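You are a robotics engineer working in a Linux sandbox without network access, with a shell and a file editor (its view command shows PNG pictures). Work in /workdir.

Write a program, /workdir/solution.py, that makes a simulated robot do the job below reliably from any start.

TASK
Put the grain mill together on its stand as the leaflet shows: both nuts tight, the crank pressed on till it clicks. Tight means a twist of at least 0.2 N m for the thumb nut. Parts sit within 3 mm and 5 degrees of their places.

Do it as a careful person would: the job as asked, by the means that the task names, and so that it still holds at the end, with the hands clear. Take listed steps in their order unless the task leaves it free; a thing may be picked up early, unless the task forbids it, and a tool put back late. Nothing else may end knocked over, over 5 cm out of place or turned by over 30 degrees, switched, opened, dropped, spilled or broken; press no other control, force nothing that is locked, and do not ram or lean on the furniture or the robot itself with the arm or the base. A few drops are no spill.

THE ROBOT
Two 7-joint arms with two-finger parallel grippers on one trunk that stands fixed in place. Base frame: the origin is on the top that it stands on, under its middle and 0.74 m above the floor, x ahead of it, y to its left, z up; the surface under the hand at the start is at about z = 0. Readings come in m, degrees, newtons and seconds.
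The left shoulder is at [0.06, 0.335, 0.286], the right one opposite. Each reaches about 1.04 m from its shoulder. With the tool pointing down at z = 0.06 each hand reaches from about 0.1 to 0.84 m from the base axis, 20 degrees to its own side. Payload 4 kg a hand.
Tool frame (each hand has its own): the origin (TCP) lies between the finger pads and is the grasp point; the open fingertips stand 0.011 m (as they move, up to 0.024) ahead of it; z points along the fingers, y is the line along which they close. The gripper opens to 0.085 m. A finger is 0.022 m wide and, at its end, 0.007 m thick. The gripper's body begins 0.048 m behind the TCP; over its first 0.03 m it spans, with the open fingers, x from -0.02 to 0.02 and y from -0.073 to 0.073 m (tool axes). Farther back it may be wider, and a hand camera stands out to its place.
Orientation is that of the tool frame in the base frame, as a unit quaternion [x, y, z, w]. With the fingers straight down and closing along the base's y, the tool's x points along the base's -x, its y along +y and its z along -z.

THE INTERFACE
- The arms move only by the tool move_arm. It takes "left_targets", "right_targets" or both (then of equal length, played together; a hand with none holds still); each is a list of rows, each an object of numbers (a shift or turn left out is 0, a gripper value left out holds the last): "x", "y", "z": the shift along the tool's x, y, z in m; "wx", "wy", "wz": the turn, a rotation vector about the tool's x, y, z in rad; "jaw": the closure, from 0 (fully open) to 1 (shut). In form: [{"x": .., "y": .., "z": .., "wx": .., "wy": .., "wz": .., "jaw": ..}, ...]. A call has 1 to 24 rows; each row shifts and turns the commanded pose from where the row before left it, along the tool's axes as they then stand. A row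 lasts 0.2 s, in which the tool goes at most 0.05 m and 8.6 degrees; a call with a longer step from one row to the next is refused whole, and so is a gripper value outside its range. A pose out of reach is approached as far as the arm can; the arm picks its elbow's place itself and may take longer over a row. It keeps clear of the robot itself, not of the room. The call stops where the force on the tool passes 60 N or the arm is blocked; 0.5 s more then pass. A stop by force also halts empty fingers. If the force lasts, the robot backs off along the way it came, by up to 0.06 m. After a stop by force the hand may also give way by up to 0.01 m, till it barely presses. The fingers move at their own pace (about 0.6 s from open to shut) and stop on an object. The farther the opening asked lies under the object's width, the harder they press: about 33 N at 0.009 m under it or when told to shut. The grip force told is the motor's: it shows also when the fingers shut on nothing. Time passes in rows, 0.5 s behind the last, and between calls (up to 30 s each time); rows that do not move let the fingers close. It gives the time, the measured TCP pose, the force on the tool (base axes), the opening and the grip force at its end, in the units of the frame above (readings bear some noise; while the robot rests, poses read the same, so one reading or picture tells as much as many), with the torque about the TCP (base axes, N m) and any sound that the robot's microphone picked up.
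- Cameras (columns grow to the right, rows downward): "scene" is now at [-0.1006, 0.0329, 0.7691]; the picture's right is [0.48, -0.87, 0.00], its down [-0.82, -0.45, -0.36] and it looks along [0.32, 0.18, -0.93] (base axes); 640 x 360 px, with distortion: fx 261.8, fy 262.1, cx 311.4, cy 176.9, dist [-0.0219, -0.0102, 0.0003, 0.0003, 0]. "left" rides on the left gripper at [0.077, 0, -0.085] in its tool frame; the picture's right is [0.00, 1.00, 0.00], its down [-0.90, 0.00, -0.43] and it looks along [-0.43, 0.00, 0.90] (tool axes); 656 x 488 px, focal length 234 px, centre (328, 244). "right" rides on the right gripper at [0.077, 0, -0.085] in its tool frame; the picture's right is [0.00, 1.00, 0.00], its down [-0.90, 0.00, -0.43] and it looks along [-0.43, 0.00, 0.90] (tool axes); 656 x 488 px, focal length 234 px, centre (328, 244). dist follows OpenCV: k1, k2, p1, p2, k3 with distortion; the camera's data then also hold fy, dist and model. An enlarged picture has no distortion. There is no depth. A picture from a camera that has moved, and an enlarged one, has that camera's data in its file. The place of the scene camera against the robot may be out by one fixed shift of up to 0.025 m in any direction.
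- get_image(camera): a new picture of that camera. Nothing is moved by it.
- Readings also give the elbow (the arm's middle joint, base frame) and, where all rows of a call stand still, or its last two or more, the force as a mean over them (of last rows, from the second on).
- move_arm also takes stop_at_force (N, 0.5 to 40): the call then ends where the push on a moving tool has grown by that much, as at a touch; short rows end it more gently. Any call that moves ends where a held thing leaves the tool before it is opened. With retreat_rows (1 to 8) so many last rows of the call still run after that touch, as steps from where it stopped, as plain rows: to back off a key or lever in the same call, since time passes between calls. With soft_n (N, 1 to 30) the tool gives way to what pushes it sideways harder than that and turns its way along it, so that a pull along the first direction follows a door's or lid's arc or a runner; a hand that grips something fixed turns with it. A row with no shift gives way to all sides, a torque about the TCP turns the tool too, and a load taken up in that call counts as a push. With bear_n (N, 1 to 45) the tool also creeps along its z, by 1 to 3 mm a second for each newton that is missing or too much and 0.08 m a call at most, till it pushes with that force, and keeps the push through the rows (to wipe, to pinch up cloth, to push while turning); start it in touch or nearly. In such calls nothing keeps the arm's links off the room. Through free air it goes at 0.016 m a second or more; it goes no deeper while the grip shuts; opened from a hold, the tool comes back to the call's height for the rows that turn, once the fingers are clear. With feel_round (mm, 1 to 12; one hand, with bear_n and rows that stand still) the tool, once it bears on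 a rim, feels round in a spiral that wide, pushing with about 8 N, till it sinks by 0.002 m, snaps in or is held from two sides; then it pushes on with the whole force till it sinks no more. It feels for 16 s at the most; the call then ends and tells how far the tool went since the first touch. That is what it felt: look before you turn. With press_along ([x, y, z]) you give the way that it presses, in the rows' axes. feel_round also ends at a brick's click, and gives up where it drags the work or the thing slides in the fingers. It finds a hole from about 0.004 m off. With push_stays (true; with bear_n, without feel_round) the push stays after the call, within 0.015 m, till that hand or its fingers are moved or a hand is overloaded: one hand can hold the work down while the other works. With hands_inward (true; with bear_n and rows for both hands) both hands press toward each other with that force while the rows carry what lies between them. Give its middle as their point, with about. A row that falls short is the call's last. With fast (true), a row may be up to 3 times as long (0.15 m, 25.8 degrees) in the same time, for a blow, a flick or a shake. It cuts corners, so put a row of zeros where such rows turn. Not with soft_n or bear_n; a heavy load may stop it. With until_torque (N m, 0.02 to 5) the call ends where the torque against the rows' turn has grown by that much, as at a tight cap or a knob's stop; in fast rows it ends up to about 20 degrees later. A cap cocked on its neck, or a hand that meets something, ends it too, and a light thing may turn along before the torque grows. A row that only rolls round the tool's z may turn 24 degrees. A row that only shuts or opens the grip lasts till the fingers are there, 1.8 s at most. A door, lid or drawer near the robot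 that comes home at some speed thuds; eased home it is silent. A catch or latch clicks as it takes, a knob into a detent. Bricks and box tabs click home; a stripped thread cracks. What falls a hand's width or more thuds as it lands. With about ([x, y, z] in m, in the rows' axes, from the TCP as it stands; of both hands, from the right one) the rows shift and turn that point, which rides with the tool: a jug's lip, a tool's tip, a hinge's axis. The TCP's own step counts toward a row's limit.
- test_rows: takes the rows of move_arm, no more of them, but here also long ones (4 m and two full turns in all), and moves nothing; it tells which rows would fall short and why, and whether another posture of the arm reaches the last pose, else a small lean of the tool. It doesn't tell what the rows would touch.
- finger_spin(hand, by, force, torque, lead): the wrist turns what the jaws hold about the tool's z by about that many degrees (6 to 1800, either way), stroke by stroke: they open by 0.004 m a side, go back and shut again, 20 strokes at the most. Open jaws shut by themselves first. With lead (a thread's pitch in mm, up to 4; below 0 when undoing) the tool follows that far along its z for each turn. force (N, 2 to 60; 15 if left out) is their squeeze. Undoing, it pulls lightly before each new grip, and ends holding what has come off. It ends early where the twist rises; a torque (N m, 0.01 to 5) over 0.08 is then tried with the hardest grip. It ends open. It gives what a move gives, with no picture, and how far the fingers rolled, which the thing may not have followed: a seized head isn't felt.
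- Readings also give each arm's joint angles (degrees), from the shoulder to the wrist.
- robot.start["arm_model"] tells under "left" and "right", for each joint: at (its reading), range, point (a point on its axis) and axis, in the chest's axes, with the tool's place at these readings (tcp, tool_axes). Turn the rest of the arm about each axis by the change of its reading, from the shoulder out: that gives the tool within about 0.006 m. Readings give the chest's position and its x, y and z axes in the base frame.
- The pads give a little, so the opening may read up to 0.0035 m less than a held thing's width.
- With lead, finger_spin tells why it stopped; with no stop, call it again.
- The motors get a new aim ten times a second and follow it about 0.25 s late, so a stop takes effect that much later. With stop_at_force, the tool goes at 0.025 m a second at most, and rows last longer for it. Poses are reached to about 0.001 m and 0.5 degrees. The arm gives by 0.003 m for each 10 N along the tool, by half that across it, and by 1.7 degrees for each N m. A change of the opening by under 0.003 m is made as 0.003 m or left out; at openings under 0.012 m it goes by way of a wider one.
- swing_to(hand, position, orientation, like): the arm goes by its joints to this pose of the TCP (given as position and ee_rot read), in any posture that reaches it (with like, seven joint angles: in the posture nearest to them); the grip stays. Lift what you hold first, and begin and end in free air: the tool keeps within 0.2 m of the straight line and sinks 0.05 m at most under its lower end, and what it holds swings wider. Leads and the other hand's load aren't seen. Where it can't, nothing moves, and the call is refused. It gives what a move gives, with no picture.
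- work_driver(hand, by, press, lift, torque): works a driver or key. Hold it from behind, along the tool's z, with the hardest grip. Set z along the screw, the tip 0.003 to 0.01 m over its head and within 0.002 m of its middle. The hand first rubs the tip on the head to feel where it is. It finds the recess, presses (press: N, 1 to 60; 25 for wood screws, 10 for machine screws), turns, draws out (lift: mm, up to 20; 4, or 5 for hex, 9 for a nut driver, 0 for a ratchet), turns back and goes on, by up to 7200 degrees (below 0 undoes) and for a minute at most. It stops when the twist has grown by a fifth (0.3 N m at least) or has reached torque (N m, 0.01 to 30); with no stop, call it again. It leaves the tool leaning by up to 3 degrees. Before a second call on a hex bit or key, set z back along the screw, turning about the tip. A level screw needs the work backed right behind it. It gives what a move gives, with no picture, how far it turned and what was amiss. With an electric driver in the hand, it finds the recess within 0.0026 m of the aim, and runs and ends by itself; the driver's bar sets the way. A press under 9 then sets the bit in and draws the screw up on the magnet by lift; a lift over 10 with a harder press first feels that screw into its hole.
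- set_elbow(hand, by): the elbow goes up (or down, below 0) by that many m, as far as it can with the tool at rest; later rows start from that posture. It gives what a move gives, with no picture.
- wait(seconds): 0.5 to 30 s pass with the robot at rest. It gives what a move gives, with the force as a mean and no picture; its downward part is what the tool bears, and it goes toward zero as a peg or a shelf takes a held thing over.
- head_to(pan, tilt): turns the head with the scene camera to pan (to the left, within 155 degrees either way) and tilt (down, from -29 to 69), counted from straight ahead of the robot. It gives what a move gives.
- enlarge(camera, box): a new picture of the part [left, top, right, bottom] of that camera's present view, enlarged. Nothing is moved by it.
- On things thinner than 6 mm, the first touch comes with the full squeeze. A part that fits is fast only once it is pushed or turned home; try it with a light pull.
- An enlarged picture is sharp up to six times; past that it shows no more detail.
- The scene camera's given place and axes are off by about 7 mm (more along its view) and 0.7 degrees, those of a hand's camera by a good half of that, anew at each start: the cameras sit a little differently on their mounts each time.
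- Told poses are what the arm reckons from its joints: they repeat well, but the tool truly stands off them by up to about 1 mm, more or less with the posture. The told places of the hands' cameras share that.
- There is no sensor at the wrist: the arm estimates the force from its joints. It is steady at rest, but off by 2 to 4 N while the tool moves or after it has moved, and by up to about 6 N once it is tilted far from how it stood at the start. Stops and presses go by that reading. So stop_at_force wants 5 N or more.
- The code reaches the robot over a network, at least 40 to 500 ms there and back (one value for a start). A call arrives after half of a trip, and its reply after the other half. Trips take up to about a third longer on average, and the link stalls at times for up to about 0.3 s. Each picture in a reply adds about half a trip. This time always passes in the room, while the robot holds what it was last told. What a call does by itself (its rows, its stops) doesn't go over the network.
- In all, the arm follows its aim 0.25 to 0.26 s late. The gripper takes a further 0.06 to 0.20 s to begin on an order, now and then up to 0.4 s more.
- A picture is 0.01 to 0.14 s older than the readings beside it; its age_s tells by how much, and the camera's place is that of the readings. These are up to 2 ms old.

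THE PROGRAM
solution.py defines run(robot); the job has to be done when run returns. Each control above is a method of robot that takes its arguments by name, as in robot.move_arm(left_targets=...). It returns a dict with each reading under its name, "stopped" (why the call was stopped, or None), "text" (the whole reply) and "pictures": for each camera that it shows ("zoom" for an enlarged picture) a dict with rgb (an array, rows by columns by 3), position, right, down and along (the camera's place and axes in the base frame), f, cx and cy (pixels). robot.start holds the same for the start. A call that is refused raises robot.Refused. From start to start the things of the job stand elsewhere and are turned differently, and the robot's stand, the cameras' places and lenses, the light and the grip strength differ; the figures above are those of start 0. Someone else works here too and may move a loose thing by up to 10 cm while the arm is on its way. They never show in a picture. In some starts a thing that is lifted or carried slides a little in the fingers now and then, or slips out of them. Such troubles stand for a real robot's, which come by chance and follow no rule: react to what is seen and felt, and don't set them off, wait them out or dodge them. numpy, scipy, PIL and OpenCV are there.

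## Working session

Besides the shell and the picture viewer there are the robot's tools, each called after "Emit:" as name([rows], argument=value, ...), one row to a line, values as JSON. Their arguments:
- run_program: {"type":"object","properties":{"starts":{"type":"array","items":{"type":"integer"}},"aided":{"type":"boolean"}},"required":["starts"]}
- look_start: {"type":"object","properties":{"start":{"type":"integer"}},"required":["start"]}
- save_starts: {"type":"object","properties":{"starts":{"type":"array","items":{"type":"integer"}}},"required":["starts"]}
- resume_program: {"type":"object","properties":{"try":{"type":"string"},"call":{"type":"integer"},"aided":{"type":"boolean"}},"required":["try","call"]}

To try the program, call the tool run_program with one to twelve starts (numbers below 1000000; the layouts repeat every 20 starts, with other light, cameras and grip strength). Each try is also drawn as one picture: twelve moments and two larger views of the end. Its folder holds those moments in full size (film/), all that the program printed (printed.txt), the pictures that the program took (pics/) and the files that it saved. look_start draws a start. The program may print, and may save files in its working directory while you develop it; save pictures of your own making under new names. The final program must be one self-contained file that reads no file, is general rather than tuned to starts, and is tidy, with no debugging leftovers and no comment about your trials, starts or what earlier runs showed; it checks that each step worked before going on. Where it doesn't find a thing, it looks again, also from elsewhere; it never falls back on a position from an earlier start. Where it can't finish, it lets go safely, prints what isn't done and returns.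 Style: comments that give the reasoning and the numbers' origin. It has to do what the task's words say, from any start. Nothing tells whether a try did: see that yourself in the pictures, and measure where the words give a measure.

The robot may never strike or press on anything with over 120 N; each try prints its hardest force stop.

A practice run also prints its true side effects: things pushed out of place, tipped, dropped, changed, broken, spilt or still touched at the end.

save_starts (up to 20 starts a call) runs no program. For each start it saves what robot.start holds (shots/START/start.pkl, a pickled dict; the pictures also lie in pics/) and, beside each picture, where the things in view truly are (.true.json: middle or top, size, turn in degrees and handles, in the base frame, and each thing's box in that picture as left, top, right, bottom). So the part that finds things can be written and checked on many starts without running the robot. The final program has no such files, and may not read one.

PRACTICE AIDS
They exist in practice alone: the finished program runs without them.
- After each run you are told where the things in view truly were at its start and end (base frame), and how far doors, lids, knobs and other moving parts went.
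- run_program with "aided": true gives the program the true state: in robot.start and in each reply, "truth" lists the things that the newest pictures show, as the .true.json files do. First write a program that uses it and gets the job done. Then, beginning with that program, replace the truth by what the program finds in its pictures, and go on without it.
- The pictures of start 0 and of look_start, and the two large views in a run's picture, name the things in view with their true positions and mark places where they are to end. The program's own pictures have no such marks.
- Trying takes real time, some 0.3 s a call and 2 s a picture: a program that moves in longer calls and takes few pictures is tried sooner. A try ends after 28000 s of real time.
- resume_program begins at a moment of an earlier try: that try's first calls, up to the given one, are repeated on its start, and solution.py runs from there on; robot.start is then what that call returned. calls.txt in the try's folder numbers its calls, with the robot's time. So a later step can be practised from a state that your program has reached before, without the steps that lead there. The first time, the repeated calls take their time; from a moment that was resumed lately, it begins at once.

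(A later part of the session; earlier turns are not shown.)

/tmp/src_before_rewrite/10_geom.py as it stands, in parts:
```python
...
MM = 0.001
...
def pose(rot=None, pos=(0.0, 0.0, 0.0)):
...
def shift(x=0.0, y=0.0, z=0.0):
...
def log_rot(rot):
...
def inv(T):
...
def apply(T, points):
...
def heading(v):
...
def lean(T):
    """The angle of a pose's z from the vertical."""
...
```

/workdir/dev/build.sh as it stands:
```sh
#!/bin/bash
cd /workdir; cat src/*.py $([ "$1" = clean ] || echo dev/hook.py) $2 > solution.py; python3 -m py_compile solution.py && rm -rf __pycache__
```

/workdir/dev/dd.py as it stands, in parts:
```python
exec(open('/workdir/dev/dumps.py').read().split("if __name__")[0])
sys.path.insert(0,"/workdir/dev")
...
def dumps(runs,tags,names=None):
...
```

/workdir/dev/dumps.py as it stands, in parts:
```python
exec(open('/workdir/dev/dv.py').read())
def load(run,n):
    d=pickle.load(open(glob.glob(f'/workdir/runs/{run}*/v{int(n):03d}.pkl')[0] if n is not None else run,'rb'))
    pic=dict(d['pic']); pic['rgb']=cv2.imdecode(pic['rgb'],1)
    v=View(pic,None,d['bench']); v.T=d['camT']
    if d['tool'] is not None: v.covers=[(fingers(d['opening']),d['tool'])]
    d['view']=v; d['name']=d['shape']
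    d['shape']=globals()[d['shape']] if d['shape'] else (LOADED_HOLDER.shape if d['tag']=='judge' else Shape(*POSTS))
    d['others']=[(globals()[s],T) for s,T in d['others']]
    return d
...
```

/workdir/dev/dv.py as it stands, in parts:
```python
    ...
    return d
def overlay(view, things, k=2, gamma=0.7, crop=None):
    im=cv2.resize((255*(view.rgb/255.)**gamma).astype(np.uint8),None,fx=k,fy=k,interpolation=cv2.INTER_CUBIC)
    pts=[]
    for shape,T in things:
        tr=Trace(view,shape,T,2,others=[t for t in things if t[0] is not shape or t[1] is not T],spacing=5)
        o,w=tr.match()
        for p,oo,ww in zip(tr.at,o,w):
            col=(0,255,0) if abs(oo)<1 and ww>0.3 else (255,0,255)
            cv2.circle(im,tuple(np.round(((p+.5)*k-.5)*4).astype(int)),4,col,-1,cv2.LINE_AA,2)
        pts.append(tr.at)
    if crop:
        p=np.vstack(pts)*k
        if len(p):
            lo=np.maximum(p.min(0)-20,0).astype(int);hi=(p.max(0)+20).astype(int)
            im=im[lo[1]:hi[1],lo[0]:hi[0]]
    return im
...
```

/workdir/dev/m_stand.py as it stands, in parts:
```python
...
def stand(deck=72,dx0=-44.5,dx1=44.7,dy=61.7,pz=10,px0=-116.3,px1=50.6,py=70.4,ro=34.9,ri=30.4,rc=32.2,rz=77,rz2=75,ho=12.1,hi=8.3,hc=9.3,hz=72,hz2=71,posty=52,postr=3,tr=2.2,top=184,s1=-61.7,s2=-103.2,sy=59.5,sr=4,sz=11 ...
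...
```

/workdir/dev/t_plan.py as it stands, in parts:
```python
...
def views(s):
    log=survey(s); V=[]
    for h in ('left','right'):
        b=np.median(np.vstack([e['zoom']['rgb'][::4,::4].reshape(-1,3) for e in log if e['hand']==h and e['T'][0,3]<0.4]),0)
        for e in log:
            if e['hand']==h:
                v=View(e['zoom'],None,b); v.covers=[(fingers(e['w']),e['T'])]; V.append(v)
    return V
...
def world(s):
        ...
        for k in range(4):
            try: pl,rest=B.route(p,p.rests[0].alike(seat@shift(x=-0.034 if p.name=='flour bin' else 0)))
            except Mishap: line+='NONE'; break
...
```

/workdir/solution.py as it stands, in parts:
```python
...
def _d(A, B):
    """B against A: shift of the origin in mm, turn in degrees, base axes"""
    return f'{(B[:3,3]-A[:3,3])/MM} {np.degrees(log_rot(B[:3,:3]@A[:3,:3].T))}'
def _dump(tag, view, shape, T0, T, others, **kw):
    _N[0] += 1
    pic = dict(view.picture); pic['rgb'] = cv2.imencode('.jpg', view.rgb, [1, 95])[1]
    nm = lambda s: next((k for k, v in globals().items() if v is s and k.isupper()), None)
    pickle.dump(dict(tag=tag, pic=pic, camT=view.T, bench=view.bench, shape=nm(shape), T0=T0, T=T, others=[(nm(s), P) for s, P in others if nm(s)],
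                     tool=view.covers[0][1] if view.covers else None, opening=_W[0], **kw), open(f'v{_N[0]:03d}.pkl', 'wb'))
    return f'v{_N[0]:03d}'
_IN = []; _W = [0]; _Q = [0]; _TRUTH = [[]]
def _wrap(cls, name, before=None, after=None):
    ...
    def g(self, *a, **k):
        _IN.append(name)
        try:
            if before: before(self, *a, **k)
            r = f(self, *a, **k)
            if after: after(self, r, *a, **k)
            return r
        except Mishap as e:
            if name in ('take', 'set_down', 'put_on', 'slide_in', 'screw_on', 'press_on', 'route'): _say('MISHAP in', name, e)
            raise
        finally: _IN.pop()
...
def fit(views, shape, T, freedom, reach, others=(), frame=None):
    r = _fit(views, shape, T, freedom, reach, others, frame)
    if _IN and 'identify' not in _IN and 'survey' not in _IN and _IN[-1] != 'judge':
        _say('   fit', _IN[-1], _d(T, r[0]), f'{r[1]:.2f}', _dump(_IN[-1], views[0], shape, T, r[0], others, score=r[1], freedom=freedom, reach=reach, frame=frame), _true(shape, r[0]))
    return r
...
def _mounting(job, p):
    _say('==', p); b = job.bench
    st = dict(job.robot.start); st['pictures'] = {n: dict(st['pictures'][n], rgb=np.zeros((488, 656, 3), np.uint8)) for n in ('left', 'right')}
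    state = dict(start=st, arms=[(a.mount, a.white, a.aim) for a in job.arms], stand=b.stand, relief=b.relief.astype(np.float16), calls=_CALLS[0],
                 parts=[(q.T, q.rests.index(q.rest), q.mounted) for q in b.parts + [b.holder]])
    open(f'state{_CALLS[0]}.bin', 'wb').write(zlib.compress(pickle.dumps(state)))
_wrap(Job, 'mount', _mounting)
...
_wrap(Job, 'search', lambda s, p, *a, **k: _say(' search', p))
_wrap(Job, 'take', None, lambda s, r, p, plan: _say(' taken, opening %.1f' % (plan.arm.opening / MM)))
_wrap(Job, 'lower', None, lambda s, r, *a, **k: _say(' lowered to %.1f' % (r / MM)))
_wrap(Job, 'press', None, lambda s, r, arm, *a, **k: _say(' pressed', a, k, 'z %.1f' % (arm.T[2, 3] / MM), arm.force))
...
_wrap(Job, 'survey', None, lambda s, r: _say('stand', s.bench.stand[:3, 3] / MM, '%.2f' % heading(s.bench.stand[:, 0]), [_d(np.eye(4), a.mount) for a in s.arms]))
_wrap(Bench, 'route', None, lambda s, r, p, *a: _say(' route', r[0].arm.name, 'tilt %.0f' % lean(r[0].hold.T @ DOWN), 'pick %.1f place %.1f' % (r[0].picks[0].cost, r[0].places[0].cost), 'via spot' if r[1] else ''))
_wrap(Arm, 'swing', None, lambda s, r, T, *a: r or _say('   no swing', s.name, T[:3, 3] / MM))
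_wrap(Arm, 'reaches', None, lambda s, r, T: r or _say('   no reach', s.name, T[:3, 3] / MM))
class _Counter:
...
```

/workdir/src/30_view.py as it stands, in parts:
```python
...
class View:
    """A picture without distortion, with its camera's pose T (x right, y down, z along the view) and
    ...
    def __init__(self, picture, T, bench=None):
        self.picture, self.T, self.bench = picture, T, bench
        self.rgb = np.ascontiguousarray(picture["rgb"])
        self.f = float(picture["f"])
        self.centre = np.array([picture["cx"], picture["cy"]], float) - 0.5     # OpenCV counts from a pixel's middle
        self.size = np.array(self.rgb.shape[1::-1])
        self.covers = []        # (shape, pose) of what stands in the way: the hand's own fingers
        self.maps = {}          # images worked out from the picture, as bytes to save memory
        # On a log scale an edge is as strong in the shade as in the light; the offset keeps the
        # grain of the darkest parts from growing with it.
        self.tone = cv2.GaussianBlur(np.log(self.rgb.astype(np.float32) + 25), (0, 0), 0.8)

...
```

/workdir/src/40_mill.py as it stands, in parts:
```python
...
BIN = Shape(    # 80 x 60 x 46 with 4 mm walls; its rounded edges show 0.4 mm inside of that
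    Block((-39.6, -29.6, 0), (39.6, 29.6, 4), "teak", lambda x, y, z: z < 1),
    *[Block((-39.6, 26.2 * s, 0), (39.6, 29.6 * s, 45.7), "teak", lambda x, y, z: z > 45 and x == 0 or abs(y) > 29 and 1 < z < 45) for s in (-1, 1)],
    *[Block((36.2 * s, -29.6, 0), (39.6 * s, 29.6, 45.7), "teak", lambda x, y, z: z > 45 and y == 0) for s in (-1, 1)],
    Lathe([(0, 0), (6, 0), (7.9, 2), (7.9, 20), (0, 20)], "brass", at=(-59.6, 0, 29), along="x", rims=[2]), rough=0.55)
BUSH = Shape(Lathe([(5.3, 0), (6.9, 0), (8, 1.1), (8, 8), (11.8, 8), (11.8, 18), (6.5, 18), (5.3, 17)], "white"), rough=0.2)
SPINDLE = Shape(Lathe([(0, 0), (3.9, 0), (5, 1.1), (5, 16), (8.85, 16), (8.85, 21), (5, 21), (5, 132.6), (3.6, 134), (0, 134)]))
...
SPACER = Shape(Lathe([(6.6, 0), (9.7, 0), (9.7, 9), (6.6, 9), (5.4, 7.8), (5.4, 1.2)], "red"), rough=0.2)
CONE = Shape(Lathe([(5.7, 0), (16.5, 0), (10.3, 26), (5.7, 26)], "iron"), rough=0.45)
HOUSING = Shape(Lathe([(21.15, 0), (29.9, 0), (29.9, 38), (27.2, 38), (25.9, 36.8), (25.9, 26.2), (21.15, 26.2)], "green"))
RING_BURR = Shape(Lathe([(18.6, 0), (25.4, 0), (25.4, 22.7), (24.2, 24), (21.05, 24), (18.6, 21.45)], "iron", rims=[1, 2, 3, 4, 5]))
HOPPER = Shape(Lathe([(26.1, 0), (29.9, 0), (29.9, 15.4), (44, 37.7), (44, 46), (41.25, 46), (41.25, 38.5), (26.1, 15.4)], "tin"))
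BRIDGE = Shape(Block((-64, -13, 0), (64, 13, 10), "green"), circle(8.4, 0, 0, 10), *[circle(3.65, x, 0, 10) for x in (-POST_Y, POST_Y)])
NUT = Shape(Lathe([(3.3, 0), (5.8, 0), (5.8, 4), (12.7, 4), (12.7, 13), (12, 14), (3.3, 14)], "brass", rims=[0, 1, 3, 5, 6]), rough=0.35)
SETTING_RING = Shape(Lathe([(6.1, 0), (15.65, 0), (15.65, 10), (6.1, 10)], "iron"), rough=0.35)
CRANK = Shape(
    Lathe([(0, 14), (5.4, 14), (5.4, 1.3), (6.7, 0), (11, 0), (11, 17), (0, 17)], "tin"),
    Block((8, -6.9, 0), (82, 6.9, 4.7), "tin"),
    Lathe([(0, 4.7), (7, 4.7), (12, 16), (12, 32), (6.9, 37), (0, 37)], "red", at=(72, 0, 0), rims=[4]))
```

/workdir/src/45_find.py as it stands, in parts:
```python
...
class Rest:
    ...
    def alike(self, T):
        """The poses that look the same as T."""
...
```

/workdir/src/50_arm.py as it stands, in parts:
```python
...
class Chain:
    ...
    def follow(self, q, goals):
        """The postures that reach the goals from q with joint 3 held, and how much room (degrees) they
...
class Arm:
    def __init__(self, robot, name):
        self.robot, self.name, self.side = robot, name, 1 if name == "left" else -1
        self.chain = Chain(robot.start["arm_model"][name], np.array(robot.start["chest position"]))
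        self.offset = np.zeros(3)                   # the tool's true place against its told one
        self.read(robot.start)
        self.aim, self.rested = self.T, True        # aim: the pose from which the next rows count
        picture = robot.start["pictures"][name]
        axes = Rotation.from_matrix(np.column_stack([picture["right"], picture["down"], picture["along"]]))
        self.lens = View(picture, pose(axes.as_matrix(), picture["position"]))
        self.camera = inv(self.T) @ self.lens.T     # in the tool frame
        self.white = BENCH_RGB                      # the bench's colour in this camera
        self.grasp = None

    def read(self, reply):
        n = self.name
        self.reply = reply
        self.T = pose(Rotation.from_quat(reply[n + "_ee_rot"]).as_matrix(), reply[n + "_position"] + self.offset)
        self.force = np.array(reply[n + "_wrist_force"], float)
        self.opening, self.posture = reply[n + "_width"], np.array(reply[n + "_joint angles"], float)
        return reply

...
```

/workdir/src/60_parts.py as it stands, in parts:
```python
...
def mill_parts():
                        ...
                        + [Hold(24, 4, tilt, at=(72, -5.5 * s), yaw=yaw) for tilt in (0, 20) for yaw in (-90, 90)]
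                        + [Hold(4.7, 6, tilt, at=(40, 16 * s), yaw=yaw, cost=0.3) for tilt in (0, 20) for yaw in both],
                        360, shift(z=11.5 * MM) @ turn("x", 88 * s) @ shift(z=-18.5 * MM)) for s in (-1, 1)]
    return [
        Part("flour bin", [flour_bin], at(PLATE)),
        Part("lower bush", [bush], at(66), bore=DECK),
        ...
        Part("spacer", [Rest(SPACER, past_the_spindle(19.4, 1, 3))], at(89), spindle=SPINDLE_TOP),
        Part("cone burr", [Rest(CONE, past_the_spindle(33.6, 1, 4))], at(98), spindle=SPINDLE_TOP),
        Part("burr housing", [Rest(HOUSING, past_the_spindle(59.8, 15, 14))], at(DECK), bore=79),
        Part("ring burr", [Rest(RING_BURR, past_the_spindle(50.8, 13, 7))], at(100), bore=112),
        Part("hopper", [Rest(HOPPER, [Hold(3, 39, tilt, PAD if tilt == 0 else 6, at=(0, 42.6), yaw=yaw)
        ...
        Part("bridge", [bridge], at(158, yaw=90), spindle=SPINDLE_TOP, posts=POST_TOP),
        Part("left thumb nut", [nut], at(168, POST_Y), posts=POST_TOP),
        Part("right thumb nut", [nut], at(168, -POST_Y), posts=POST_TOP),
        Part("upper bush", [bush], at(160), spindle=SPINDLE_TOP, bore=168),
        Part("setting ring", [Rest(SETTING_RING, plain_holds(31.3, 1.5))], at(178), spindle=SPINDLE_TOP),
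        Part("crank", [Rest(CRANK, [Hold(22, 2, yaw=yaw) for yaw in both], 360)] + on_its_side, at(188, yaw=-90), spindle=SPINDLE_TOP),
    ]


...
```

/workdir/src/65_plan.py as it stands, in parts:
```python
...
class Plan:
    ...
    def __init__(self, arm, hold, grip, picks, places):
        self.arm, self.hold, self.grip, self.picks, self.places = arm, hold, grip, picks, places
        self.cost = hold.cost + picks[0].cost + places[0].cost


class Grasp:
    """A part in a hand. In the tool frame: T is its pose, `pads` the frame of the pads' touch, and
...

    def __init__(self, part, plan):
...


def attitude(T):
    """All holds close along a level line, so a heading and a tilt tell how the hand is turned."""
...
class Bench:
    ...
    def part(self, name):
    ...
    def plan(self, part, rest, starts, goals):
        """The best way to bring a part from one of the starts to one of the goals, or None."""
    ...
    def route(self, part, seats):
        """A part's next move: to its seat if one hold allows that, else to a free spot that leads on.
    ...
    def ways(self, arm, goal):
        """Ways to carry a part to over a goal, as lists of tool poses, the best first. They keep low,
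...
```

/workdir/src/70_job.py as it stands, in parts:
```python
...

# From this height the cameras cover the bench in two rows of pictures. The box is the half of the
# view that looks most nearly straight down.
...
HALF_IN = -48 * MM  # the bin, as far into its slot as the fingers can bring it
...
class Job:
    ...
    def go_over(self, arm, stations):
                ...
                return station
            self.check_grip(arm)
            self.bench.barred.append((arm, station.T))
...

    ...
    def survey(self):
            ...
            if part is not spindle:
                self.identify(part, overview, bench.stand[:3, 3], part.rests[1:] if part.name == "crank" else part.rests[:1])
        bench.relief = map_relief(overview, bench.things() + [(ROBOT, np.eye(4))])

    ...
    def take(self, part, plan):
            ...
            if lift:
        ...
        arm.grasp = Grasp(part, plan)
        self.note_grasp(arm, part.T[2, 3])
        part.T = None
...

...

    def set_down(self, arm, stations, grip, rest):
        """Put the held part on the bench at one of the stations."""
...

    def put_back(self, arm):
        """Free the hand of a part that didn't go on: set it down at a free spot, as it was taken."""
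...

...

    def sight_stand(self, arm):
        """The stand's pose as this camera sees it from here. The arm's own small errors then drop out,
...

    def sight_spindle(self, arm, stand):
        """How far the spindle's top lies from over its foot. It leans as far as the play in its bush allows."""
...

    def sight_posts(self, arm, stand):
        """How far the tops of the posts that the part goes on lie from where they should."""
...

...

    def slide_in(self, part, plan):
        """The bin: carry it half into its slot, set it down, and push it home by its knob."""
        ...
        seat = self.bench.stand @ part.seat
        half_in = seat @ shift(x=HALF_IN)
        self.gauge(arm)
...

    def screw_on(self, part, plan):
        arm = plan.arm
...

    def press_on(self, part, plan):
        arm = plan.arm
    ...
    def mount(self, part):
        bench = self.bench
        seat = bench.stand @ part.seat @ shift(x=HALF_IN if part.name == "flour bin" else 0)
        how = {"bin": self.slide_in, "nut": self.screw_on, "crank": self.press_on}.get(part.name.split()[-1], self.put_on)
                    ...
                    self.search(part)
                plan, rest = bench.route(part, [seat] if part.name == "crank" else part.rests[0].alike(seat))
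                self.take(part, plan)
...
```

```bash
cd /workdir && export OMP_NUM_THREADS=1 && python3 - <<'E'
import sys; sys.path.insert(0,'/workdir/dev'); from ed import ed
ed('70_job.py','[seat] if part.name == "crank" else part.rests[0].alike(seat)','part.rests[0].alike(seat)')
ed('30_view.py','self.picture, self.T, self.bench = picture, T, bench','self.T, self.bench = T, bench')
ed('dev/dv.py','def overlay(','''def told(p): return pose(Rotation.from_matrix(np.column_stack([p['right'],p['down'],p['along']])).as_matrix(),p['position'])
def overlay(''')
ed('dev/t_plan.py',"View(e['zoom'],None,b)","View(e['zoom'],told(e['zoom']),b)","x=-0.034","x=HALF_IN")
E
cat > dev/hook.py <<'E'


# ======== development logging (not part of the solution) ========
import pickle, time, zlib, resource
np.set_printoptions(precision=1, suppress=True, linewidth=200)
_LOG = open('dev.txt', 'w'); _N = [0]; _CLOCK = [0.0]; _CALLS = [0]; _IN = []; _W = [0]; _Q = [0]; _TRUTH = [[]]; _LAST = [None, None]; _SURVEY = []
def _say(*a):
    print(f'[{_CALLS[0]:3d} {_CLOCK[0]:4.0f}]', *a, file=_LOG, flush=True)
def _d(A, B):
    return f'{(B[:3,3]-A[:3,3])/MM} {np.degrees(log_rot(B[:3,:3]@A[:3,:3].T))}'
_vinit = View.__init__
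def _vi(s, picture, *a, **k):
    _vinit(s, picture, *a, **k); s.meta = {k: v for k, v in picture.items() if k != 'rgb'}; s.call = _CALLS[0]
View.__init__ = _vi
def _nm(s): return next((k for k, v in globals().items() if v is s and k.isupper()), None)
def _dump(tag, view, shape, T0, T, others, **kw):
    _N[0] += 1
    pickle.dump(dict(tag=tag, pic=view.meta, call=view.call, camT=view.T, bench=view.bench, shape=_nm(shape), T0=T0, T=T, others=[(_nm(s), P) for s, P in others if _nm(s)],
                     tool=view.covers[0][1] if view.covers else None, opening=_W[0], truth=_TRUTH[0], **kw), open(f'v{_N[0]:03d}.pkl', 'wb'))
    return f'v{_N[0]:03d}'
def _wrap(cls, name, before=None, after=None):
    f = getattr(cls, name, None)
    if f is None: return
    def g(self, *a, **k):
        _IN.append(name)
        try:
            if before: before(self, *a, **k)
            r = f(self, *a, **k)
            if after: after(self, r, *a, **k)
            return r
        except Mishap as e:
            if not getattr(e, 'said', 0): e.said = 1; _say('MISHAP in', '/'.join(_IN[1:]), e)
            raise
        finally: _IN.pop()
    setattr(cls, name, g)
_NAMES = {'flour bin': BIN, 'bush': BUSH, 'spindle': SPINDLE, 'spacer': SPACER, 'cone burr': CONE, 'burr housing': HOUSING, 'ring burr': RING_BURR, 'hopper': HOPPER,
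          'bridge': BRIDGE, 'setting ring': SETTING_RING, 'thumb nut': NUT, 'crank': CRANK}
def _true(shape, T):
    m = apply(T, shape.middle)
    c = [t for t in _TRUTH[0] if _NAMES.get(t['name']) is shape]
    if not c: return ''
    t = min(c, key=lambda t: np.linalg.norm(m - t['centre']))
    return f" err {(m - t['centre']) / MM} lean {lean(T):.1f}/{t['tilt']}"
_fit = fit
def fit(views, shape, T, freedom, reach, others=(), frame=None):
    r = _fit(views, shape, T, freedom, reach, others, frame)
    if _IN and 'identify' not in _IN and 'survey' not in _IN and _IN[-1] != 'judge':
        if _IN[-1] == 'sight_spindle':
            if _LAST[0] is None or r[1] > _LAST[0][0][1]: _LAST[0] = (r, views[0], T, others, frame)
        else: _say('   fit', _IN[-1][:11], _d(T, r[0]), f'{r[1]:.2f}', _dump(_IN[-1], views[0], shape, T, r[0], others, score=r[1], freedom=freedom, reach=reach, frame=frame), _true(shape, r[0]))
    return r
def _sighted(job, r, *a):
    (T, score), view, T0, others, frame = _LAST[0]; _LAST[0] = None
    _say('   spindle top', r / MM, f'{score:.2f}', _dump('sight_spindle', view, SPINDLE, frame, T, others, score=score), _true(SPINDLE, T))
_wrap(Job, 'sight_spindle', None, _sighted)
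def _judged(self, r, view, T, reach, others=(), spin=0):
    if 'identify' not in _IN and 'survey' not in _IN:
        _say('   judge', _d(T, r[0]), f'{r[1]:.2f}', _dump('judge', view, self.shape, T, r[0], others, score=r[1], reach=reach), _true(self.shape, r[0]))
_wrap(Rest, 'judge', None, _judged)
def _read(self, r, reply):
    _CLOCK[0] = reply.get('clock', _CLOCK[0]); _W[0] = self.opening
    if reply.get('stopped') or reply.get('heard'):
        _say('   stop:', str(reply.get('stopped'))[:70].replace('stopped in ', '').replace('the force on the tool changed', 'TOUCH'), '| F', self.force, 'z %.1f' % (self.T[2, 3] / MM),
             {k[-20:]: v for k, v in reply.items() if not k.startswith(('left', 'right', 'chest', 'head', 'pictures', 'text', 'clock', 'stopped', 'arm_model', 'truth'))})
_wrap(Arm, 'read', None, _read)
for _n in ('spot', 'note_grasp', 'in_hand', 'sight_stand', 'sight_posts', 'set_down', 'put_on', 'slide_in', 'screw_on', 'press_on', 'inspect', 'line_up', 'thread', 'check_grip'):
    _wrap(Job, _n)
_wrap(Job, 'gauge', None, lambda s, r, arm: _say('   gauge', None if r is None else 'slid %.2f agreement %.2f' % (r[0] / MM, r[1]), _true(arm.grasp.part.shape, arm.T @ arm.grasp.T)))
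def _mounting(job, p):
    _say('==', p, 'MB', resource.getrusage(resource.RUSAGE_SELF).ru_maxrss // 1024); b = job.bench
    st = dict(job.robot.start); st['pictures'] = {n: dict(st['pictures'][n], rgb=np.zeros((488, 656, 3), np.uint8)) for n in ('left', 'right')}
    state = dict(start=st, arms=[(a.camera, a.offset, a.white, a.aim) for a in job.arms], stand=b.stand, relief=b.relief.astype(np.float16), calls=_CALLS[0],
                 parts=[(q.T, q.rests.index(q.rest), q.mounted) for q in b.parts + [b.holder]])
    open(f'state{_CALLS[0]}.bin', 'wb').write(zlib.compress(pickle.dumps(state)))
_wrap(Job, 'mount', _mounting)
_RESUME = None
_mount, _survey = Job.mount, Job.survey
def _mount2(job, p):
    if not p.mounted: return _mount(job, p)
def _survey2(job):
    if not _RESUME: return _survey(job)
    s, b = _RESUME, job.bench
    for a, (cam, off, w, aim) in zip(job.arms, s['arms']):
        a.camera, a.offset, a.white, a.aim = cam, off, w, aim; a.read(job.robot._r.start)
    b.stand, b.relief = s['stand'], s['relief'].astype(np.float32); _CALLS[0] = s['calls']
    for q, (T, r, m) in zip(b.parts + [b.holder], s['parts']): q.T, q.rest, q.mounted = T, q.rests[r], m
Job.mount, Job.survey = _mount2, _survey2
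_enl = Arm.enlarged
def _enl2(arm, box):
    v = _enl(arm, box); _SURVEY.append(dict(call=v.call, arm=arm.name, tool=arm.T, camT=v.T, opening=arm.opening, white=arm.white, stack=list(_IN), truth=_TRUTH[0]))
    pickle.dump(_SURVEY, open('views.pkl', 'wb')); return v
Arm.enlarged = _enl2
_wrap(Job, 'search', lambda s, p, *a, **k: _say(' search', p, p.last is not None and p.last / MM))
_wrap(Job, 'put_back', lambda s, arm: _say(' put back'))
_wrap(Job, 'take', None, lambda s, r, p, plan: _say(' taken, opening %.1f' % (plan.arm.opening / MM)))
_wrap(Job, 'carry', None, lambda s, r, arm, *a: _say(' carried, z %.0f' % ((arm.T @ arm.grasp.T)[2, 3] / MM), 'tool', arm.T[:3, 3] / MM))
_wrap(Job, 'lower', None, lambda s, r, arm, gates, seat: _say(' lowered to', ((arm.T @ arm.grasp.T)[:3, 3] - seat[:3, 3]) / MM) or _LAST.__setitem__(1, seat))
_wrap(Job, 'press', None, lambda s, r, arm, *a, **k: _say(' pressed', a[:1], k, ((arm.T @ arm.grasp.T)[:3, 3] - _LAST[1][:3, 3]) / MM if arm.grasp and 'thread' in _IN else arm.T[:3, 3] / MM, 'F', arm.force, r))
_wrap(Job, 'identify', None, lambda s, r, p, *a, **k: _say(' identify', p, r and (apply(p.T, p.shape.middle) / MM, p.rests.index(p.rest)), r and _true(p.shape, p.T)))
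_wrap(Job, 'survey', None, lambda s, r: _say('stand', s.bench.stand[:3, 3] / MM, '%.2f' % heading(s.bench.stand[:, 0]), [(a.camera[:3, 3] / MM, a.offset / MM) for a in s.arms]))
_wrap(Bench, 'route', None, lambda s, r, p, *a: _say(' route', r[0].arm.name, 'tilt %.0f' % attitude(r[0].hold.T)[1], 'pick %.1f place %.1f' % (r[0].picks[0].cost, r[0].places[0].cost), 'via spot' if r[1] else ''))
_wrap(Arm, 'swing', None, lambda s, r, T, *a: r or _say('   no swing', s.name, T[:3, 3] / MM))
_wrap(Arm, 'reaches', None, lambda s, r, *T: r or _say('   no reach', s.name, T[-1][:3, 3] / MM, _Q[1][:300]))
_Q.append('')
class _Counter:
    def __init__(s, r): s._r = r
    def __getattr__(s, n):
        f = getattr(s._r, n)
        if n == 'start' and _RESUME: return _RESUME['start']
        if n in ('start', 'Refused'): return f
        def g(**k):
            try: r = f(**k)
            except s._r.Refused as e:
                _say('   REFUSED', n, str(e)[:200]); raise
            if r.get('truth'): _TRUTH[0] = r['truth'] if isinstance(r['truth'], list) else r['truth']['things']
            _CALLS[0] += 1; _Q[0] = [r.get(h + '_joint angles') for h in ('left', 'right')]; _Q[1] = r['text']
            return r
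        return g
_run = run
def run(robot):
    _run(_Counter(robot))
E
python3 - <<'E'
import sys; sys.path.insert(0,'/workdir/dev'); from ed import ed
ed('dev/dumps.py',"""    pic=dict(d['pic']); pic['rgb']=cv2.imdecode(pic['rgb'],1)
""","""    pic=dict(d['pic']); pic['rgb']=cv2.imdecode(pic['rgb'],1) if 'rgb' in pic else np.array(Image.open(os.path.dirname(run)+'/pics/%03d_zoom.png'%d['call']).convert('RGB'))
""")
E
ls runs/016_start3/pics | head -8; cat > dev/t_way.py <<'E'
exec(open('/workdir/dev/t_plan.py').read().split("if __name__")[0])
for s in map(int,sys.argv[1:]):
    B=world(s); line=f'{s}:'; t0=time.time()
    for p in B.parts:
        seat=B.stand@p.seat; line+=f" {p.name.split()[-1][:4]}="
        for k in range(4):
            try: pl,rest=B.route(p,p.rests[0].alike(seat@shift(x=HALF_IN if p.name=='flour bin' else 0)))
            except Mishap: line+='NONE'; break
            a=pl.arm; a.grasp=Grasp(p,pl); a.aim=shift(z=0.02)@pl.picks[0].T; a.posture=a.chain.follow(pl.picks[0].posture[None],a.aim[None])[0][0]; T=p.T; p.T=None
            W=B.ways(a,pl.places[0].T)
            if W:
                q=a.posture[None]; room=90
                for P in W[0]: q,l=a.chain.follow(q,P[None]); room=min(room,l[0])
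                z=[(P@a.grasp.T)[2,3]*1000 for P in W[0]]
            line+=f"{a.name[0]}{attitude(pl.hold.T)[1]:.0f}"+(f"/n{len(z)}/z{np.mean(z):.0f}/r{room:.0f}" if W else '/NOWAY')
            if rest is None: break
            line+='>'; p.T,p.rest=pl.places[0].T@inv(pl.grip),rest
        p.T=seat
    print(line,f'{time.time()-t0:.0f}s',flush=True)
E
(python3 dev/t_way.py 0 1 2 & python3 dev/t_way.py 3 4 5; wait)
```

```text
000_left.json
000_left.png
000_right.json
000_right.png
000_scene.json
000_scene.png
006_zoom.json
006_zoom.png
0: bin=r15/n11/z66/r37 bush=l-0/n12/z70/r36 spin=r-0/n14/z65/r38 spac=r35/n7/z134/r29 burr=l40/n14/z171/r-1 hous=r45/n15/z118/r-127 burr=r40/n24/z95/r-122 hopp=l-0/n12/z135/r28 brid=r20/n13/z150/r28 nut=l-0/n11/z134/r42 nut=l-0/n9/z122/r40 bush=l-0/n15/z102/r35 ring=l-0/n13/z131/r47 cran=r35/n13/z66/r19>l-0/n9/z152/r38 10s
3: bin=r15/n11/z97/r37 bush=r-0/n6/z171/r46 spin=r-0/n12/z68/r36 spac=r35/n8/z124/r27 burr=r45/n23/z94/r-60 hous=r45/n15/z107/r-127 burr=r45/n14/z126/r34 hopp=l-0/n13/z126/r22 brid=l-0/n9/z161/r35 nut=r-0/n6/z151/r43 nut=r-0/n11/z157/r47 bush=l15/n16/z111/r24 ring=r-0/n11/z123/r28 cran=r45/n21/z59/r-8>l-0/n9/z151/r38 11s
1: bin=r-0/n13/z64/r39 bush=l-0/n11/z76/r37 spin=r-0/n13/z108/r32 spac=r45/n9/z128/r40 burr=r45/n9/z116/r26 hous=r45/n16/z103/r-127 burr=r45/n22/z86/r-116 hopp=l-0/n8/z181/r30 brid=l20/n17/z102/r10 nut=l-0/n10/z157/r42 nut=r-0/n6/z163/r45 bush=l-0/n10/z147/r49 ring=r-0/n12/z121/r31 cran=l35/n23/z59/r19>l-0/n9/z144/r35 10s
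4: bin=r15/n14/z65/r19 bush=l25/n16/z102/r5 spin=r-0/n14/z66/r30 spac=r45/n16/z102/r-131 burr=r45/n18/z123/r-115 hous=r40/n8/z143/r29 burr=r45/n22/z94/r-116 hopp=r15/n10/z151/r38 brid=l-0/n10/z135/r32 nut=r-0/n24/z206/r23 nut=l25/n8/z200/r35 bush=l-0/n16/z97/r38 ring=l-0/n11/z126/r32 cran=l20/n23/z77/r15>l45/n13/z60/r35>l-0/n9/z143/r35 18s
2: bin=r-0/n13/z70/r43 bush=r-0/n11/z90/r30 spin=l15/n12/z113/r33 spac=r45/n10/z126/r43 burr=r45/n19/z124/r-131 hous=r45/n10/z134/r27 burr=r45/n22/z86/r-115 hopp=l15/n16/z113/r19 brid=l-0/n20/z114/r29 nut=l-0/n18/z137/r22 nut=r-0/n8/z121/r32 bush=r-0/n15/z114/r37 ring=l-0/n9/z164/r38 cran=l45/n25/z59/r17>l-0/n18/z111/r20 11s
5: bin=r15/n22/z59/r11 bush=l-0/n7/z109/r41 spin=l15/n14/z104/r37 spac=r45/n9/z116/r30 burr=r45/n22/z96/r-115 hous=r45/n13/z128/r24 burr=r40/n9/z134/r25 hopp=r15/n9/z139/r29 brid=l20/n14/z133/r23 nut=r15/n12/z104/r28 nut=r-0/n15/z89/r28 bush=l15/n16/z110/r21 ring=l-0/n13/z116/r31 cran=l-0/n9/z75/r40>r45/n28/z59/r10>l-0/n9/z150/r37 17s
```

```bash
cd /workdir && export OMP_NUM_THREADS=1 && python3 - <<'E'
import sys; sys.path.insert(0,'/workdir/dev'); from ed import ed
ed('65_plan.py',
('        self.arm, self.hold, self.grip, self.picks, self.places = arm','class Grasp'),'''        # The less the joints have to turn between the two stations, the shorter and simpler the way.
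        costs = np.array([[a.cost + b.cost + np.abs(a.posture - b.posture).max() / 70 for b in places] for a in picks])
        self.arm, self.hold, self.grip, self.cost = arm, hold, grip, hold.cost + costs.min()
        self.picks = [picks[i] for i in costs.min(1).argsort()]
        self.places = [places[i] for i in costs[costs.min(1).argmin()].argsort()]


''')
E
(python3 dev/t_way.py 0 1 2 & python3 dev/t_way.py 3 4 5; wait)
```

```text
0: bin=r15/n11/z66/r37 bush=l-0/n12/z70/r36 spin=r-0/n14/z65/r38 spac=r35/n7/z134/r29 burr=l40/n11/z142/r10 hous=r35/n15/z116/r25 burr=r40/n11/z119/r30 hopp=l-0/n12/z135/r28 brid=r20/n12/z173/r45 nut=r-0/n6/z173/r45 nut=l-0/n9/z122/r40 bush=l-0/n15/z102/r35 ring=l-0/n13/z131/r47 cran=r35/n13/z66/r19>l-0/n9/z152/r38 10s
3: bin=r15/n11/z97/r37 bush=r-0/n6/z171/r46 spin=r-0/n12/z68/r36 spac=r40/n8/z124/r26 burr=r45/n23/z94/r-60 hous=r45/n13/z115/r26 burr=r45/n14/z126/r34 hopp=l-0/n14/z121/r22 brid=l-0/n9/z161/r35 nut=r-0/n6/z151/r43 nut=r-0/n11/z157/r47 bush=l15/n16/z111/r24 ring=r-0/n11/z123/r28 cran=r45/n21/z59/r-8>l-0/n9/z151/r38 11s
1: bin=r-0/n13/z64/r39 bush=l-0/n11/z76/r37 spin=r-0/n13/z108/r32 spac=l35/n9/z116/r26 burr=r45/n9/z116/r26 hous=r40/n14/z237/r29 burr=r45/n13/z115/r23 hopp=l-0/n8/z181/r29 brid=l20/n17/z102/r10 nut=l-0/n10/z157/r42 nut=r-0/n6/z163/r45 bush=r-0/n10/z151/r27 ring=r-0/n12/z121/r31 cran=l35/n23/z59/r19>l-0/n9/z144/r35 10s
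4: bin=r15/n14/z65/r19 bush=l25/n16/z98/r27 spin=r-0/n14/z66/r30 spac=r35/n12/z125/r29 burr=l45/n7/z183/r18 hous=r40/n8/z143/r29 burr=r45/n10/z134/r34 hopp=r15/n10/z151/r38 brid=l-0/n10/z135/r32 nut=r-0/n15/z232/r16 nut=l25/n8/z200/r35 bush=l-0/n16/z232/r14 ring=l-0/n11/z126/r32 cran=l20/n14/z95/r27>r35/n32/z59/r11>l-0/n9/z149/r39 18s
2: bin=r-0/n13/z70/r43 bush=r-0/n11/z90/r30 spin=l15/n12/z113/r34 spac=r45/n10/z126/r43 burr=r45/n8/z132/r26 hous=r45/n10/z134/r27 burr=r45/n15/z107/r27 hopp=l15/n16/z113/r18 brid=l-0/n14/z124/r31 nut=l-0/n5/z161/r25 nut=r-0/n8/z121/r32 bush=r-0/n15/z114/r37 ring=l-0/n9/z164/r38 cran=l45/n13/z60/r37>r-0/n9/z144/r30 12s
5: bin=r15/n22/z59/r11 bush=l-0/n6/z110/r41 spin=l15/n14/z104/r37 spac=r45/n9/z116/r30 burr=r45/n11/z105/r34 hous=r45/n13/z128/r24 burr=r40/n9/z134/r25 hopp=r15/n9/z139/r29 brid=l20/n14/z133/r23 nut=r15/n12/z104/r28 nut=r-0/n15/z89/r28 bush=l15/n16/z110/r21 ring=l-0/n13/z116/r31 cran=l-0/n9/z75/r40>r45/n28/z59/r10>l-0/n9/z150/r37 18s
```

```bash
cd /workdir && python3 - <<'E'
import sys; sys.path.insert(0,'/workdir/dev'); from ed import ed
ed('dev/hook.py','s.call = _CALLS[0]','s.call = len(_SURVEY)')
ed('dev/dumps.py',"os.path.dirname(run)+'/pics/%03d_zoom.png'%d['call']","zooms(os.path.dirname(run))[d['call']]",
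"def load(run,n):","def zooms(r): return sorted(glob.glob(r+'/pics/*_zoom.png'),key=lambda f:int(os.path.basename(f).split('_')[0]))\ndef load(run,n):")
E
dev/build.sh
```

```text
(no output)
```

Emit:
run_program(starts=[0,1,3,5], aided=true)

```text
start 0: the program ran to its end; ended at 1752 s after 749 calls; force stops 0; side effects: none; picture: runs/017_start0/film.png
truly, at the start (base frame, m): flour bin middle [0.141, 0.197, 0.023], turned -94.0 degrees; bush middle [0.184, -0.13, 0.009], turned -147.0 degrees; spindle middle [0.428, -0.196, 0.081], turned -81.0 degrees; spacer middle [0.243, 0.024, 0.005], turned 146.0 degrees; cone burr middle [0.466, 0.107, 0.013], turned 19.0 degrees; burr housing middle [0.306, 0.397, 0.019], turned 127.0 degrees; ring burr middle [0.168, -0.016, 0.012], turned 163.0 degrees; hopper middle [0.433, 0.307, 0.023], turned -106.0 degrees; bridge middle [0.296, 0.163, 0.005], turned -6.0 degrees; bush middle [0.107, -0.155, 0.009], turned -170.0 degrees; setting ring middle [0.315, -0.223, 0.005], turned 7.0 degrees; thumb nut middle [0.477, 0.028, 0.007], turned -168.0 degrees; thumb nut middle [0.244, -0.126, 0.007], turned 91.0 degrees; crank middle [0.429, -0.084, 0.012], turned -120.0 degrees; spindle holder middle [0.428, -0.196, 0.015], turned -81.0 degrees; grain mill leaflet middle [0.613, 0.031, 0.133], turned -89.0 degrees
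truly, at the end (base frame, m): flour bin middle [0.37, 0.049, 0.033], turned -90.0 degrees; bush middle [0.38, 0.05, 0.075], turned -114.0 degrees; spindle middle [0.38, 0.05, 0.135], turned -51.0 degrees; spacer middle [0.38, 0.05, 0.094], turned 146.0 degrees; cone burr middle [0.38, 0.049, 0.111], turned 115.0 degrees; burr housing middle [0.38, 0.05, 0.093], turned 87.0 degrees; ring burr middle [0.379, 0.05, 0.112], turned -118.0 degrees; hopper middle [0.379, 0.05, 0.135], turned -135.0 degrees; bridge middle [0.38, 0.051, 0.163], turned -90.0 degrees; setting ring middle [0.38, 0.05, 0.183], turned 40.0 degrees; thumb nut middle [0.38, 0.102, 0.175], turned 35.0 degrees; thumb nut middle [0.38, -0.002, 0.176], turned 49.0 degrees; crank middle [0.38, 0.013, 0.207], turned -90.0 degrees; long bolt middle [0.265, 0.495, 0.083], turned -90.0 degrees; long bolt middle [0.31, 0.495, 0.083], turned -90.0 degrees; docker handle middle [0.422, 0.495, 0.078], turned -90.0 degrees
bin pushed to [-0.4  0.6 -0.2]
Trying anew: the hopper wasn't where it had been seen.
Trying anew: the hopper wasn't where it had been seen.
Trying anew: the hopper wasn't where it had been seen.
Trying anew: the hopper wasn't where it had been seen.
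Trying anew: the hopper wasn't where it had been seen.
Trying anew: the hopper wasn't where it had been seen.
0.1709988386321695 {'stopped': None, 'fingers rolled': 910.0, 'strokes': 6}
0.1687038037068598 {'stopped': None, 'fingers rolled': 900.0, 'strokes': 6}
0.16750879705112687 {'stopped': 'the twist at the wrist rose to the torque asked for', 'fingers rolled': 508.0, 'strokes': 5}
0.17110522474093848 {'stopped': None, 'fingers rolled': 930.0, 'strokes': 6}
0.1691999039904759 {'stopped': None, 'fingers rolled': 596.0, 'strokes': 6}
0.1682068305276089 {'stopped': 'it turns too hard, or the strokes slip, at about 0.32 N m', 'fingers rolled': 232.0, 'strokes': 6}
Trying anew: the crank stays 14 mm over its seat.
15 None [ 1.6 -1.1 -0. ]
30 None [ 1.9 -1.2 -0.2]
45 None [ 2.2 -1.1  0.1]

start 1: the program ran to its end; ended at 1819 s after 901 calls; force stops 0; side effects: none; picture: runs/017_start1/film.png
truly, at the start (base frame, m): flour bin middle [0.222, 0.188, 0.023], turned 174.0 degrees; bush middle [0.312, -0.138, 0.009], turned -89.0 degrees; spindle middle [0.438, -0.241, 0.081], turned -104.0 degrees; spacer middle [0.21, -0.022, 0.005], turned -13.0 degrees; cone burr middle [0.187, 0.091, 0.013], turned 179.0 degrees; burr housing middle [0.189, 0.319, 0.019], turned 107.0 degrees; ring burr middle [0.221, -0.199, 0.012], turned -78.0 degrees; hopper middle [0.399, 0.2, 0.023], turned 76.0 degrees; bridge middle [0.392, 0.35, 0.005], turned -125.0 degrees; bush middle [0.392, -0.154, 0.009], turned 18.0 degrees; setting ring middle [0.116, 0.066, 0.005], turned 96.0 degrees; thumb nut middle [0.385, -0.077, 0.007], turned 128.0 degrees; thumb nut middle [0.444, -0.086, 0.007], turned 160.0 degrees; crank middle [0.227, -0.099, 0.012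], turned 135.0 degrees; spindle holder middle [0.438, -0.241, 0.015], turned -104.0 degrees; grain mill leaflet middle [0.631, 0.043, 0.133], turned -89.0 degrees
truly, at the end (base frame, m): flour bin middle [0.37, 0.051, 0.033], turned -90.0 degrees; bush middle [0.38, 0.05, 0.075], turned -67.0 degrees; spindle middle [0.38, 0.05, 0.135], turned -62.0 degrees; spacer middle [0.38, 0.05, 0.094], turned -37.0 degrees; cone burr middle [0.381, 0.05, 0.111], turned 180.0 degrees; burr housing middle [0.381, 0.05, 0.093], turned -2.0 degrees; ring burr middle [0.381, 0.05, 0.112], turned 5.0 degrees; hopper middle [0.381, 0.05, 0.135], turned 55.0 degrees; bridge middle [0.38, 0.051, 0.163], turned -91.0 degrees; bush middle [0.38, 0.05, 0.169], turned 35.0 degrees; setting ring middle [0.38, 0.05, 0.183], turned 63.0 degrees; thumb nut middle [0.38, 0.102, 0.175], turned 27.0 degrees; thumb nut middle [0.38, -0.002, 0.175], turned -117.0 degrees; crank middle [0.38, 0.013, 0.207], turned -90.0 degrees; long bolt middle [0.265, 0.495, 0.083], turned -90.0 degrees; long bolt middle [0.31, 0.495, 0.083], turned -90.0 degrees
bin pushed to [ 0.2  0.4 -0.2]
Trying anew: the jaws closed to 0 mm on the burr housing.
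0.1722013655097597 {'stopped': None, 'fingers rolled': 940.0, 'strokes': 6}
0.16980121753903407 {'stopped': None, 'fingers rolled': 900.0, 'strokes': 6}
0.1689013319871109 {'stopped': 'the twist at the wrist rose to the torque asked for', 'fingers rolled': 373.0, 'strokes': 6}
0.17140176854750638 {'stopped': None, 'fingers rolled': 940.0, 'strokes': 6}
0.17040033399683907 {'stopped': None, 'fingers rolled': 720.0, 'strokes': 5}
0.16920068278257525 {'stopped': 'the twist at the wrist rose to the torque asked for', 'fingers rolled': 379.0, 'strokes': 8}
Trying anew: the crank stays 14 mm over its seat.
Trying anew: the crank stays 14 mm over its seat.
Trying anew: the crank stays 14 mm over its seat.
Trying anew: the crank stays 14 mm over its seat.
Trying anew: the crank stays 14 mm over its seat.
15 None [ 0.2 -0.1  0.4]
30 snap [ 0.2 -0.2 -0.5]
45 None [ 0.5 -0.3 -0.6]

start 3: the program ran to its end; ended at 1453 s after 617 calls; force stops 0; side effects: none; picture: runs/017_start3/film.png
truly, at the start (base frame, m): flour bin middle [0.165, 0.212, 0.023], turned -99.0 degrees; bush middle [0.332, 0.16, 0.009], turned -37.0 degrees; spindle middle [0.426, -0.158, 0.081], turned -94.0 degrees; spacer middle [0.22, 0.035, 0.005], turned 121.0 degrees; cone burr middle [0.138, -0.053, 0.013], turned 36.0 degrees; burr housing middle [0.196, 0.307, 0.019], turned 111.0 degrees; ring burr middle [0.397, -0.283, 0.012], turned 179.0 degrees; hopper middle [0.351, 0.366, 0.023], turned 74.0 degrees; bridge middle [0.48, 0.215, 0.005], turned -90.0 degrees; bush middle [0.328, -0.304, 0.009], turned -177.0 degrees; setting ring middle [0.134, 0.045, 0.005], turned 27.0 degrees; thumb nut middle [0.356, 0.208, 0.007], turned 8.0 degrees; thumb nut middle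 [0.288, 0.222, 0.007], turned 49.0 degrees; crank middle [0.235, -0.139, 0.012], turned 12.0 degrees; spindle holder middle [0.426, -0.158, 0.015], turned -94.0 degrees; grain mill leaflet middle [0.614, 0.093, 0.133], turned -89.0 degrees
truly, at the end (base frame, m): flour bin middle [0.37, 0.051, 0.033], turned -90.0 degrees; bush middle [0.381, 0.05, 0.075], turned -58.0 degrees; spindle middle [0.38, 0.05, 0.135], turned -60.0 degrees; spacer middle [0.38, 0.05, 0.094], turned 130.0 degrees; cone burr middle [0.38, 0.05, 0.111], turned -145.0 degrees; burr housing middle [0.379, 0.05, 0.093], turned 28.0 degrees; ring burr middle [0.38, 0.051, 0.112], turned -82.0 degrees; hopper middle [0.381, 0.051, 0.135], turned 71.0 degrees; bridge middle [0.38, 0.051, 0.163], turned -90.0 degrees; bush middle [0.38, 0.05, 0.169], turned -144.0 degrees; setting ring middle [0.38, 0.05, 0.183], turned 0.0 degrees; thumb nut middle [0.38, 0.102, 0.175], turned -117.0 degrees; thumb nut middle [0.38, -0.002, 0.175], turned -169.0 degrees; crank middle [0.381, 0.013, 0.207], turned -90.0 degrees; long bolt middle [0.265, 0.495, 0.083], turned -90.0 degrees; long bolt middle [0.31, 0.495, 0.083], turned -90.0 degrees
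bin pushed to [-0.6  0.2 -0.3]
Trying anew: the jaws closed to 0 mm on the burr housing.
0.17050001322784336 {'stopped': None, 'fingers rolled': 910.0, 'strokes': 6}
0.16730638277741072 {'stopped': None, 'fingers rolled': 900.0, 'strokes': 6}
0.1660991079097886 {'stopped': 'the twist at the wrist rose to the torque asked for', 'fingers rolled': 424.0, 'strokes': 6}
0.17009953738251352 {'stopped': None, 'fingers rolled': 940.0, 'strokes': 6}
0.16670068926085502 {'stopped': None, 'fingers rolled': 720.0, 'strokes': 5}
0.16380412893731267 {'stopped': 'it turns too hard, or the strokes slip, at about 0.29 N m', 'fingers rolled': 266.0, 'strokes': 6}
15 None [ 0.4 -0.2  3. ]
30 snap [ 1.  -0.2  1.2]
45 None [ 1.4 -0.4  1.1]

start 5: the program ran to its end; ended at 1664 s after 732 calls; force stops 0; side effects: none; picture: runs/017_start5/film.png
truly, at the start (base frame, m): flour bin middle [0.09, 0.193, 0.023], turned 78.0 degrees; bush middle [0.458, 0.117, 0.009], turned -76.0 degrees; spindle middle [0.338, -0.248, 0.081], turned -58.0 degrees; spacer middle [0.205, 0.119, 0.005], turned -137.0 degrees; cone burr middle [0.271, -0.122, 0.013], turned -167.0 degrees; burr housing middle [0.31, 0.352, 0.019], turned 91.0 degrees; ring burr middle [0.2, 0.027, 0.012], turned -41.0 degrees; hopper middle [0.323, 0.203, 0.023], turned 11.0 degrees; bridge middle [0.4, 0.366, 0.005], turned -121.0 degrees; bush middle [0.246, -0.29, 0.009], turned -112.0 degrees; setting ring middle [0.143, -0.088, 0.005], turned 77.0 degrees; thumb nut middle [0.233, 0.307, 0.007], turned -56.0 degrees; thumb nut middle [0.452, -0.34, 0.007], turned 159.0 degrees; crank middle [0.443, -0.069, 0.012], turned 90.0 degrees; spindle holder middle [0.338, -0.248, 0.015], turned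 -58.0 degrees; grain mill leaflet middle [0.599, 0.129, 0.133], turned -89.0 degrees
truly, at the end (base frame, m): flour bin middle [0.37, 0.051, 0.033], turned -90.0 degrees; bush middle [0.38, 0.05, 0.075], turned -106.0 degrees; spindle middle [0.381, 0.05, 0.135], turned -30.0 degrees; spacer middle [0.381, 0.05, 0.094], turned -164.0 degrees; cone burr middle [0.381, 0.05, 0.111], turned -99.0 degrees; burr housing middle [0.38, 0.05, 0.093], turned 52.0 degrees; ring burr middle [0.38, 0.05, 0.112], turned -11.0 degrees; hopper middle [0.38, 0.05, 0.135], turned 2.0 degrees; bridge middle [0.381, 0.051, 0.163], turned -90.0 degrees; bush middle [0.381, 0.05, 0.169], turned -73.0 degrees; setting ring middle [0.381, 0.05, 0.183], turned 120.0 degrees; thumb nut middle [0.38, 0.102, 0.175], turned -58.0 degrees; thumb nut middle [0.38, -0.002, 0.175], turned 145.0 degrees; crank middle [0.381, 0.013, 0.207], turned -89.0 degrees; long bolt middle [0.265, 0.495, 0.083], turned -90.0 degrees; long bolt middle [0.31, 0.495, 0.083], turned -90.0 degrees
bin pushed to [0.2 0.1 1.2]
0.16873240417137597 {'stopped': None, 'fingers rolled': 740.0, 'strokes': 7}
0.16861849304080861 {'stopped': None, 'fingers rolled': 720.0, 'strokes': 5}
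0.17590867263078033 {'stopped': 'the grip shut on nothing', 'fingers rolled': 604.0, 'strokes': 5}
0.17120305366632535 {'stopped': None, 'fingers rolled': 940.0, 'strokes': 6}
0.17030001091904737 {'stopped': None, 'fingers rolled': 720.0, 'strokes': 5}
0.16910142458318436 {'stopped': 'the twist at the wrist rose to the torque asked for', 'fingers rolled': 502.0, 'strokes': 5}
Trying anew: the crank stays 14 mm over its seat.
Trying anew: the crank wasn't where it had been seen.
15 None [ 1.  -0.3  0.7]
30 snap [ 1.6  0.3 -0.4]
45 None [ 1.8  0.1 -0.5]
```

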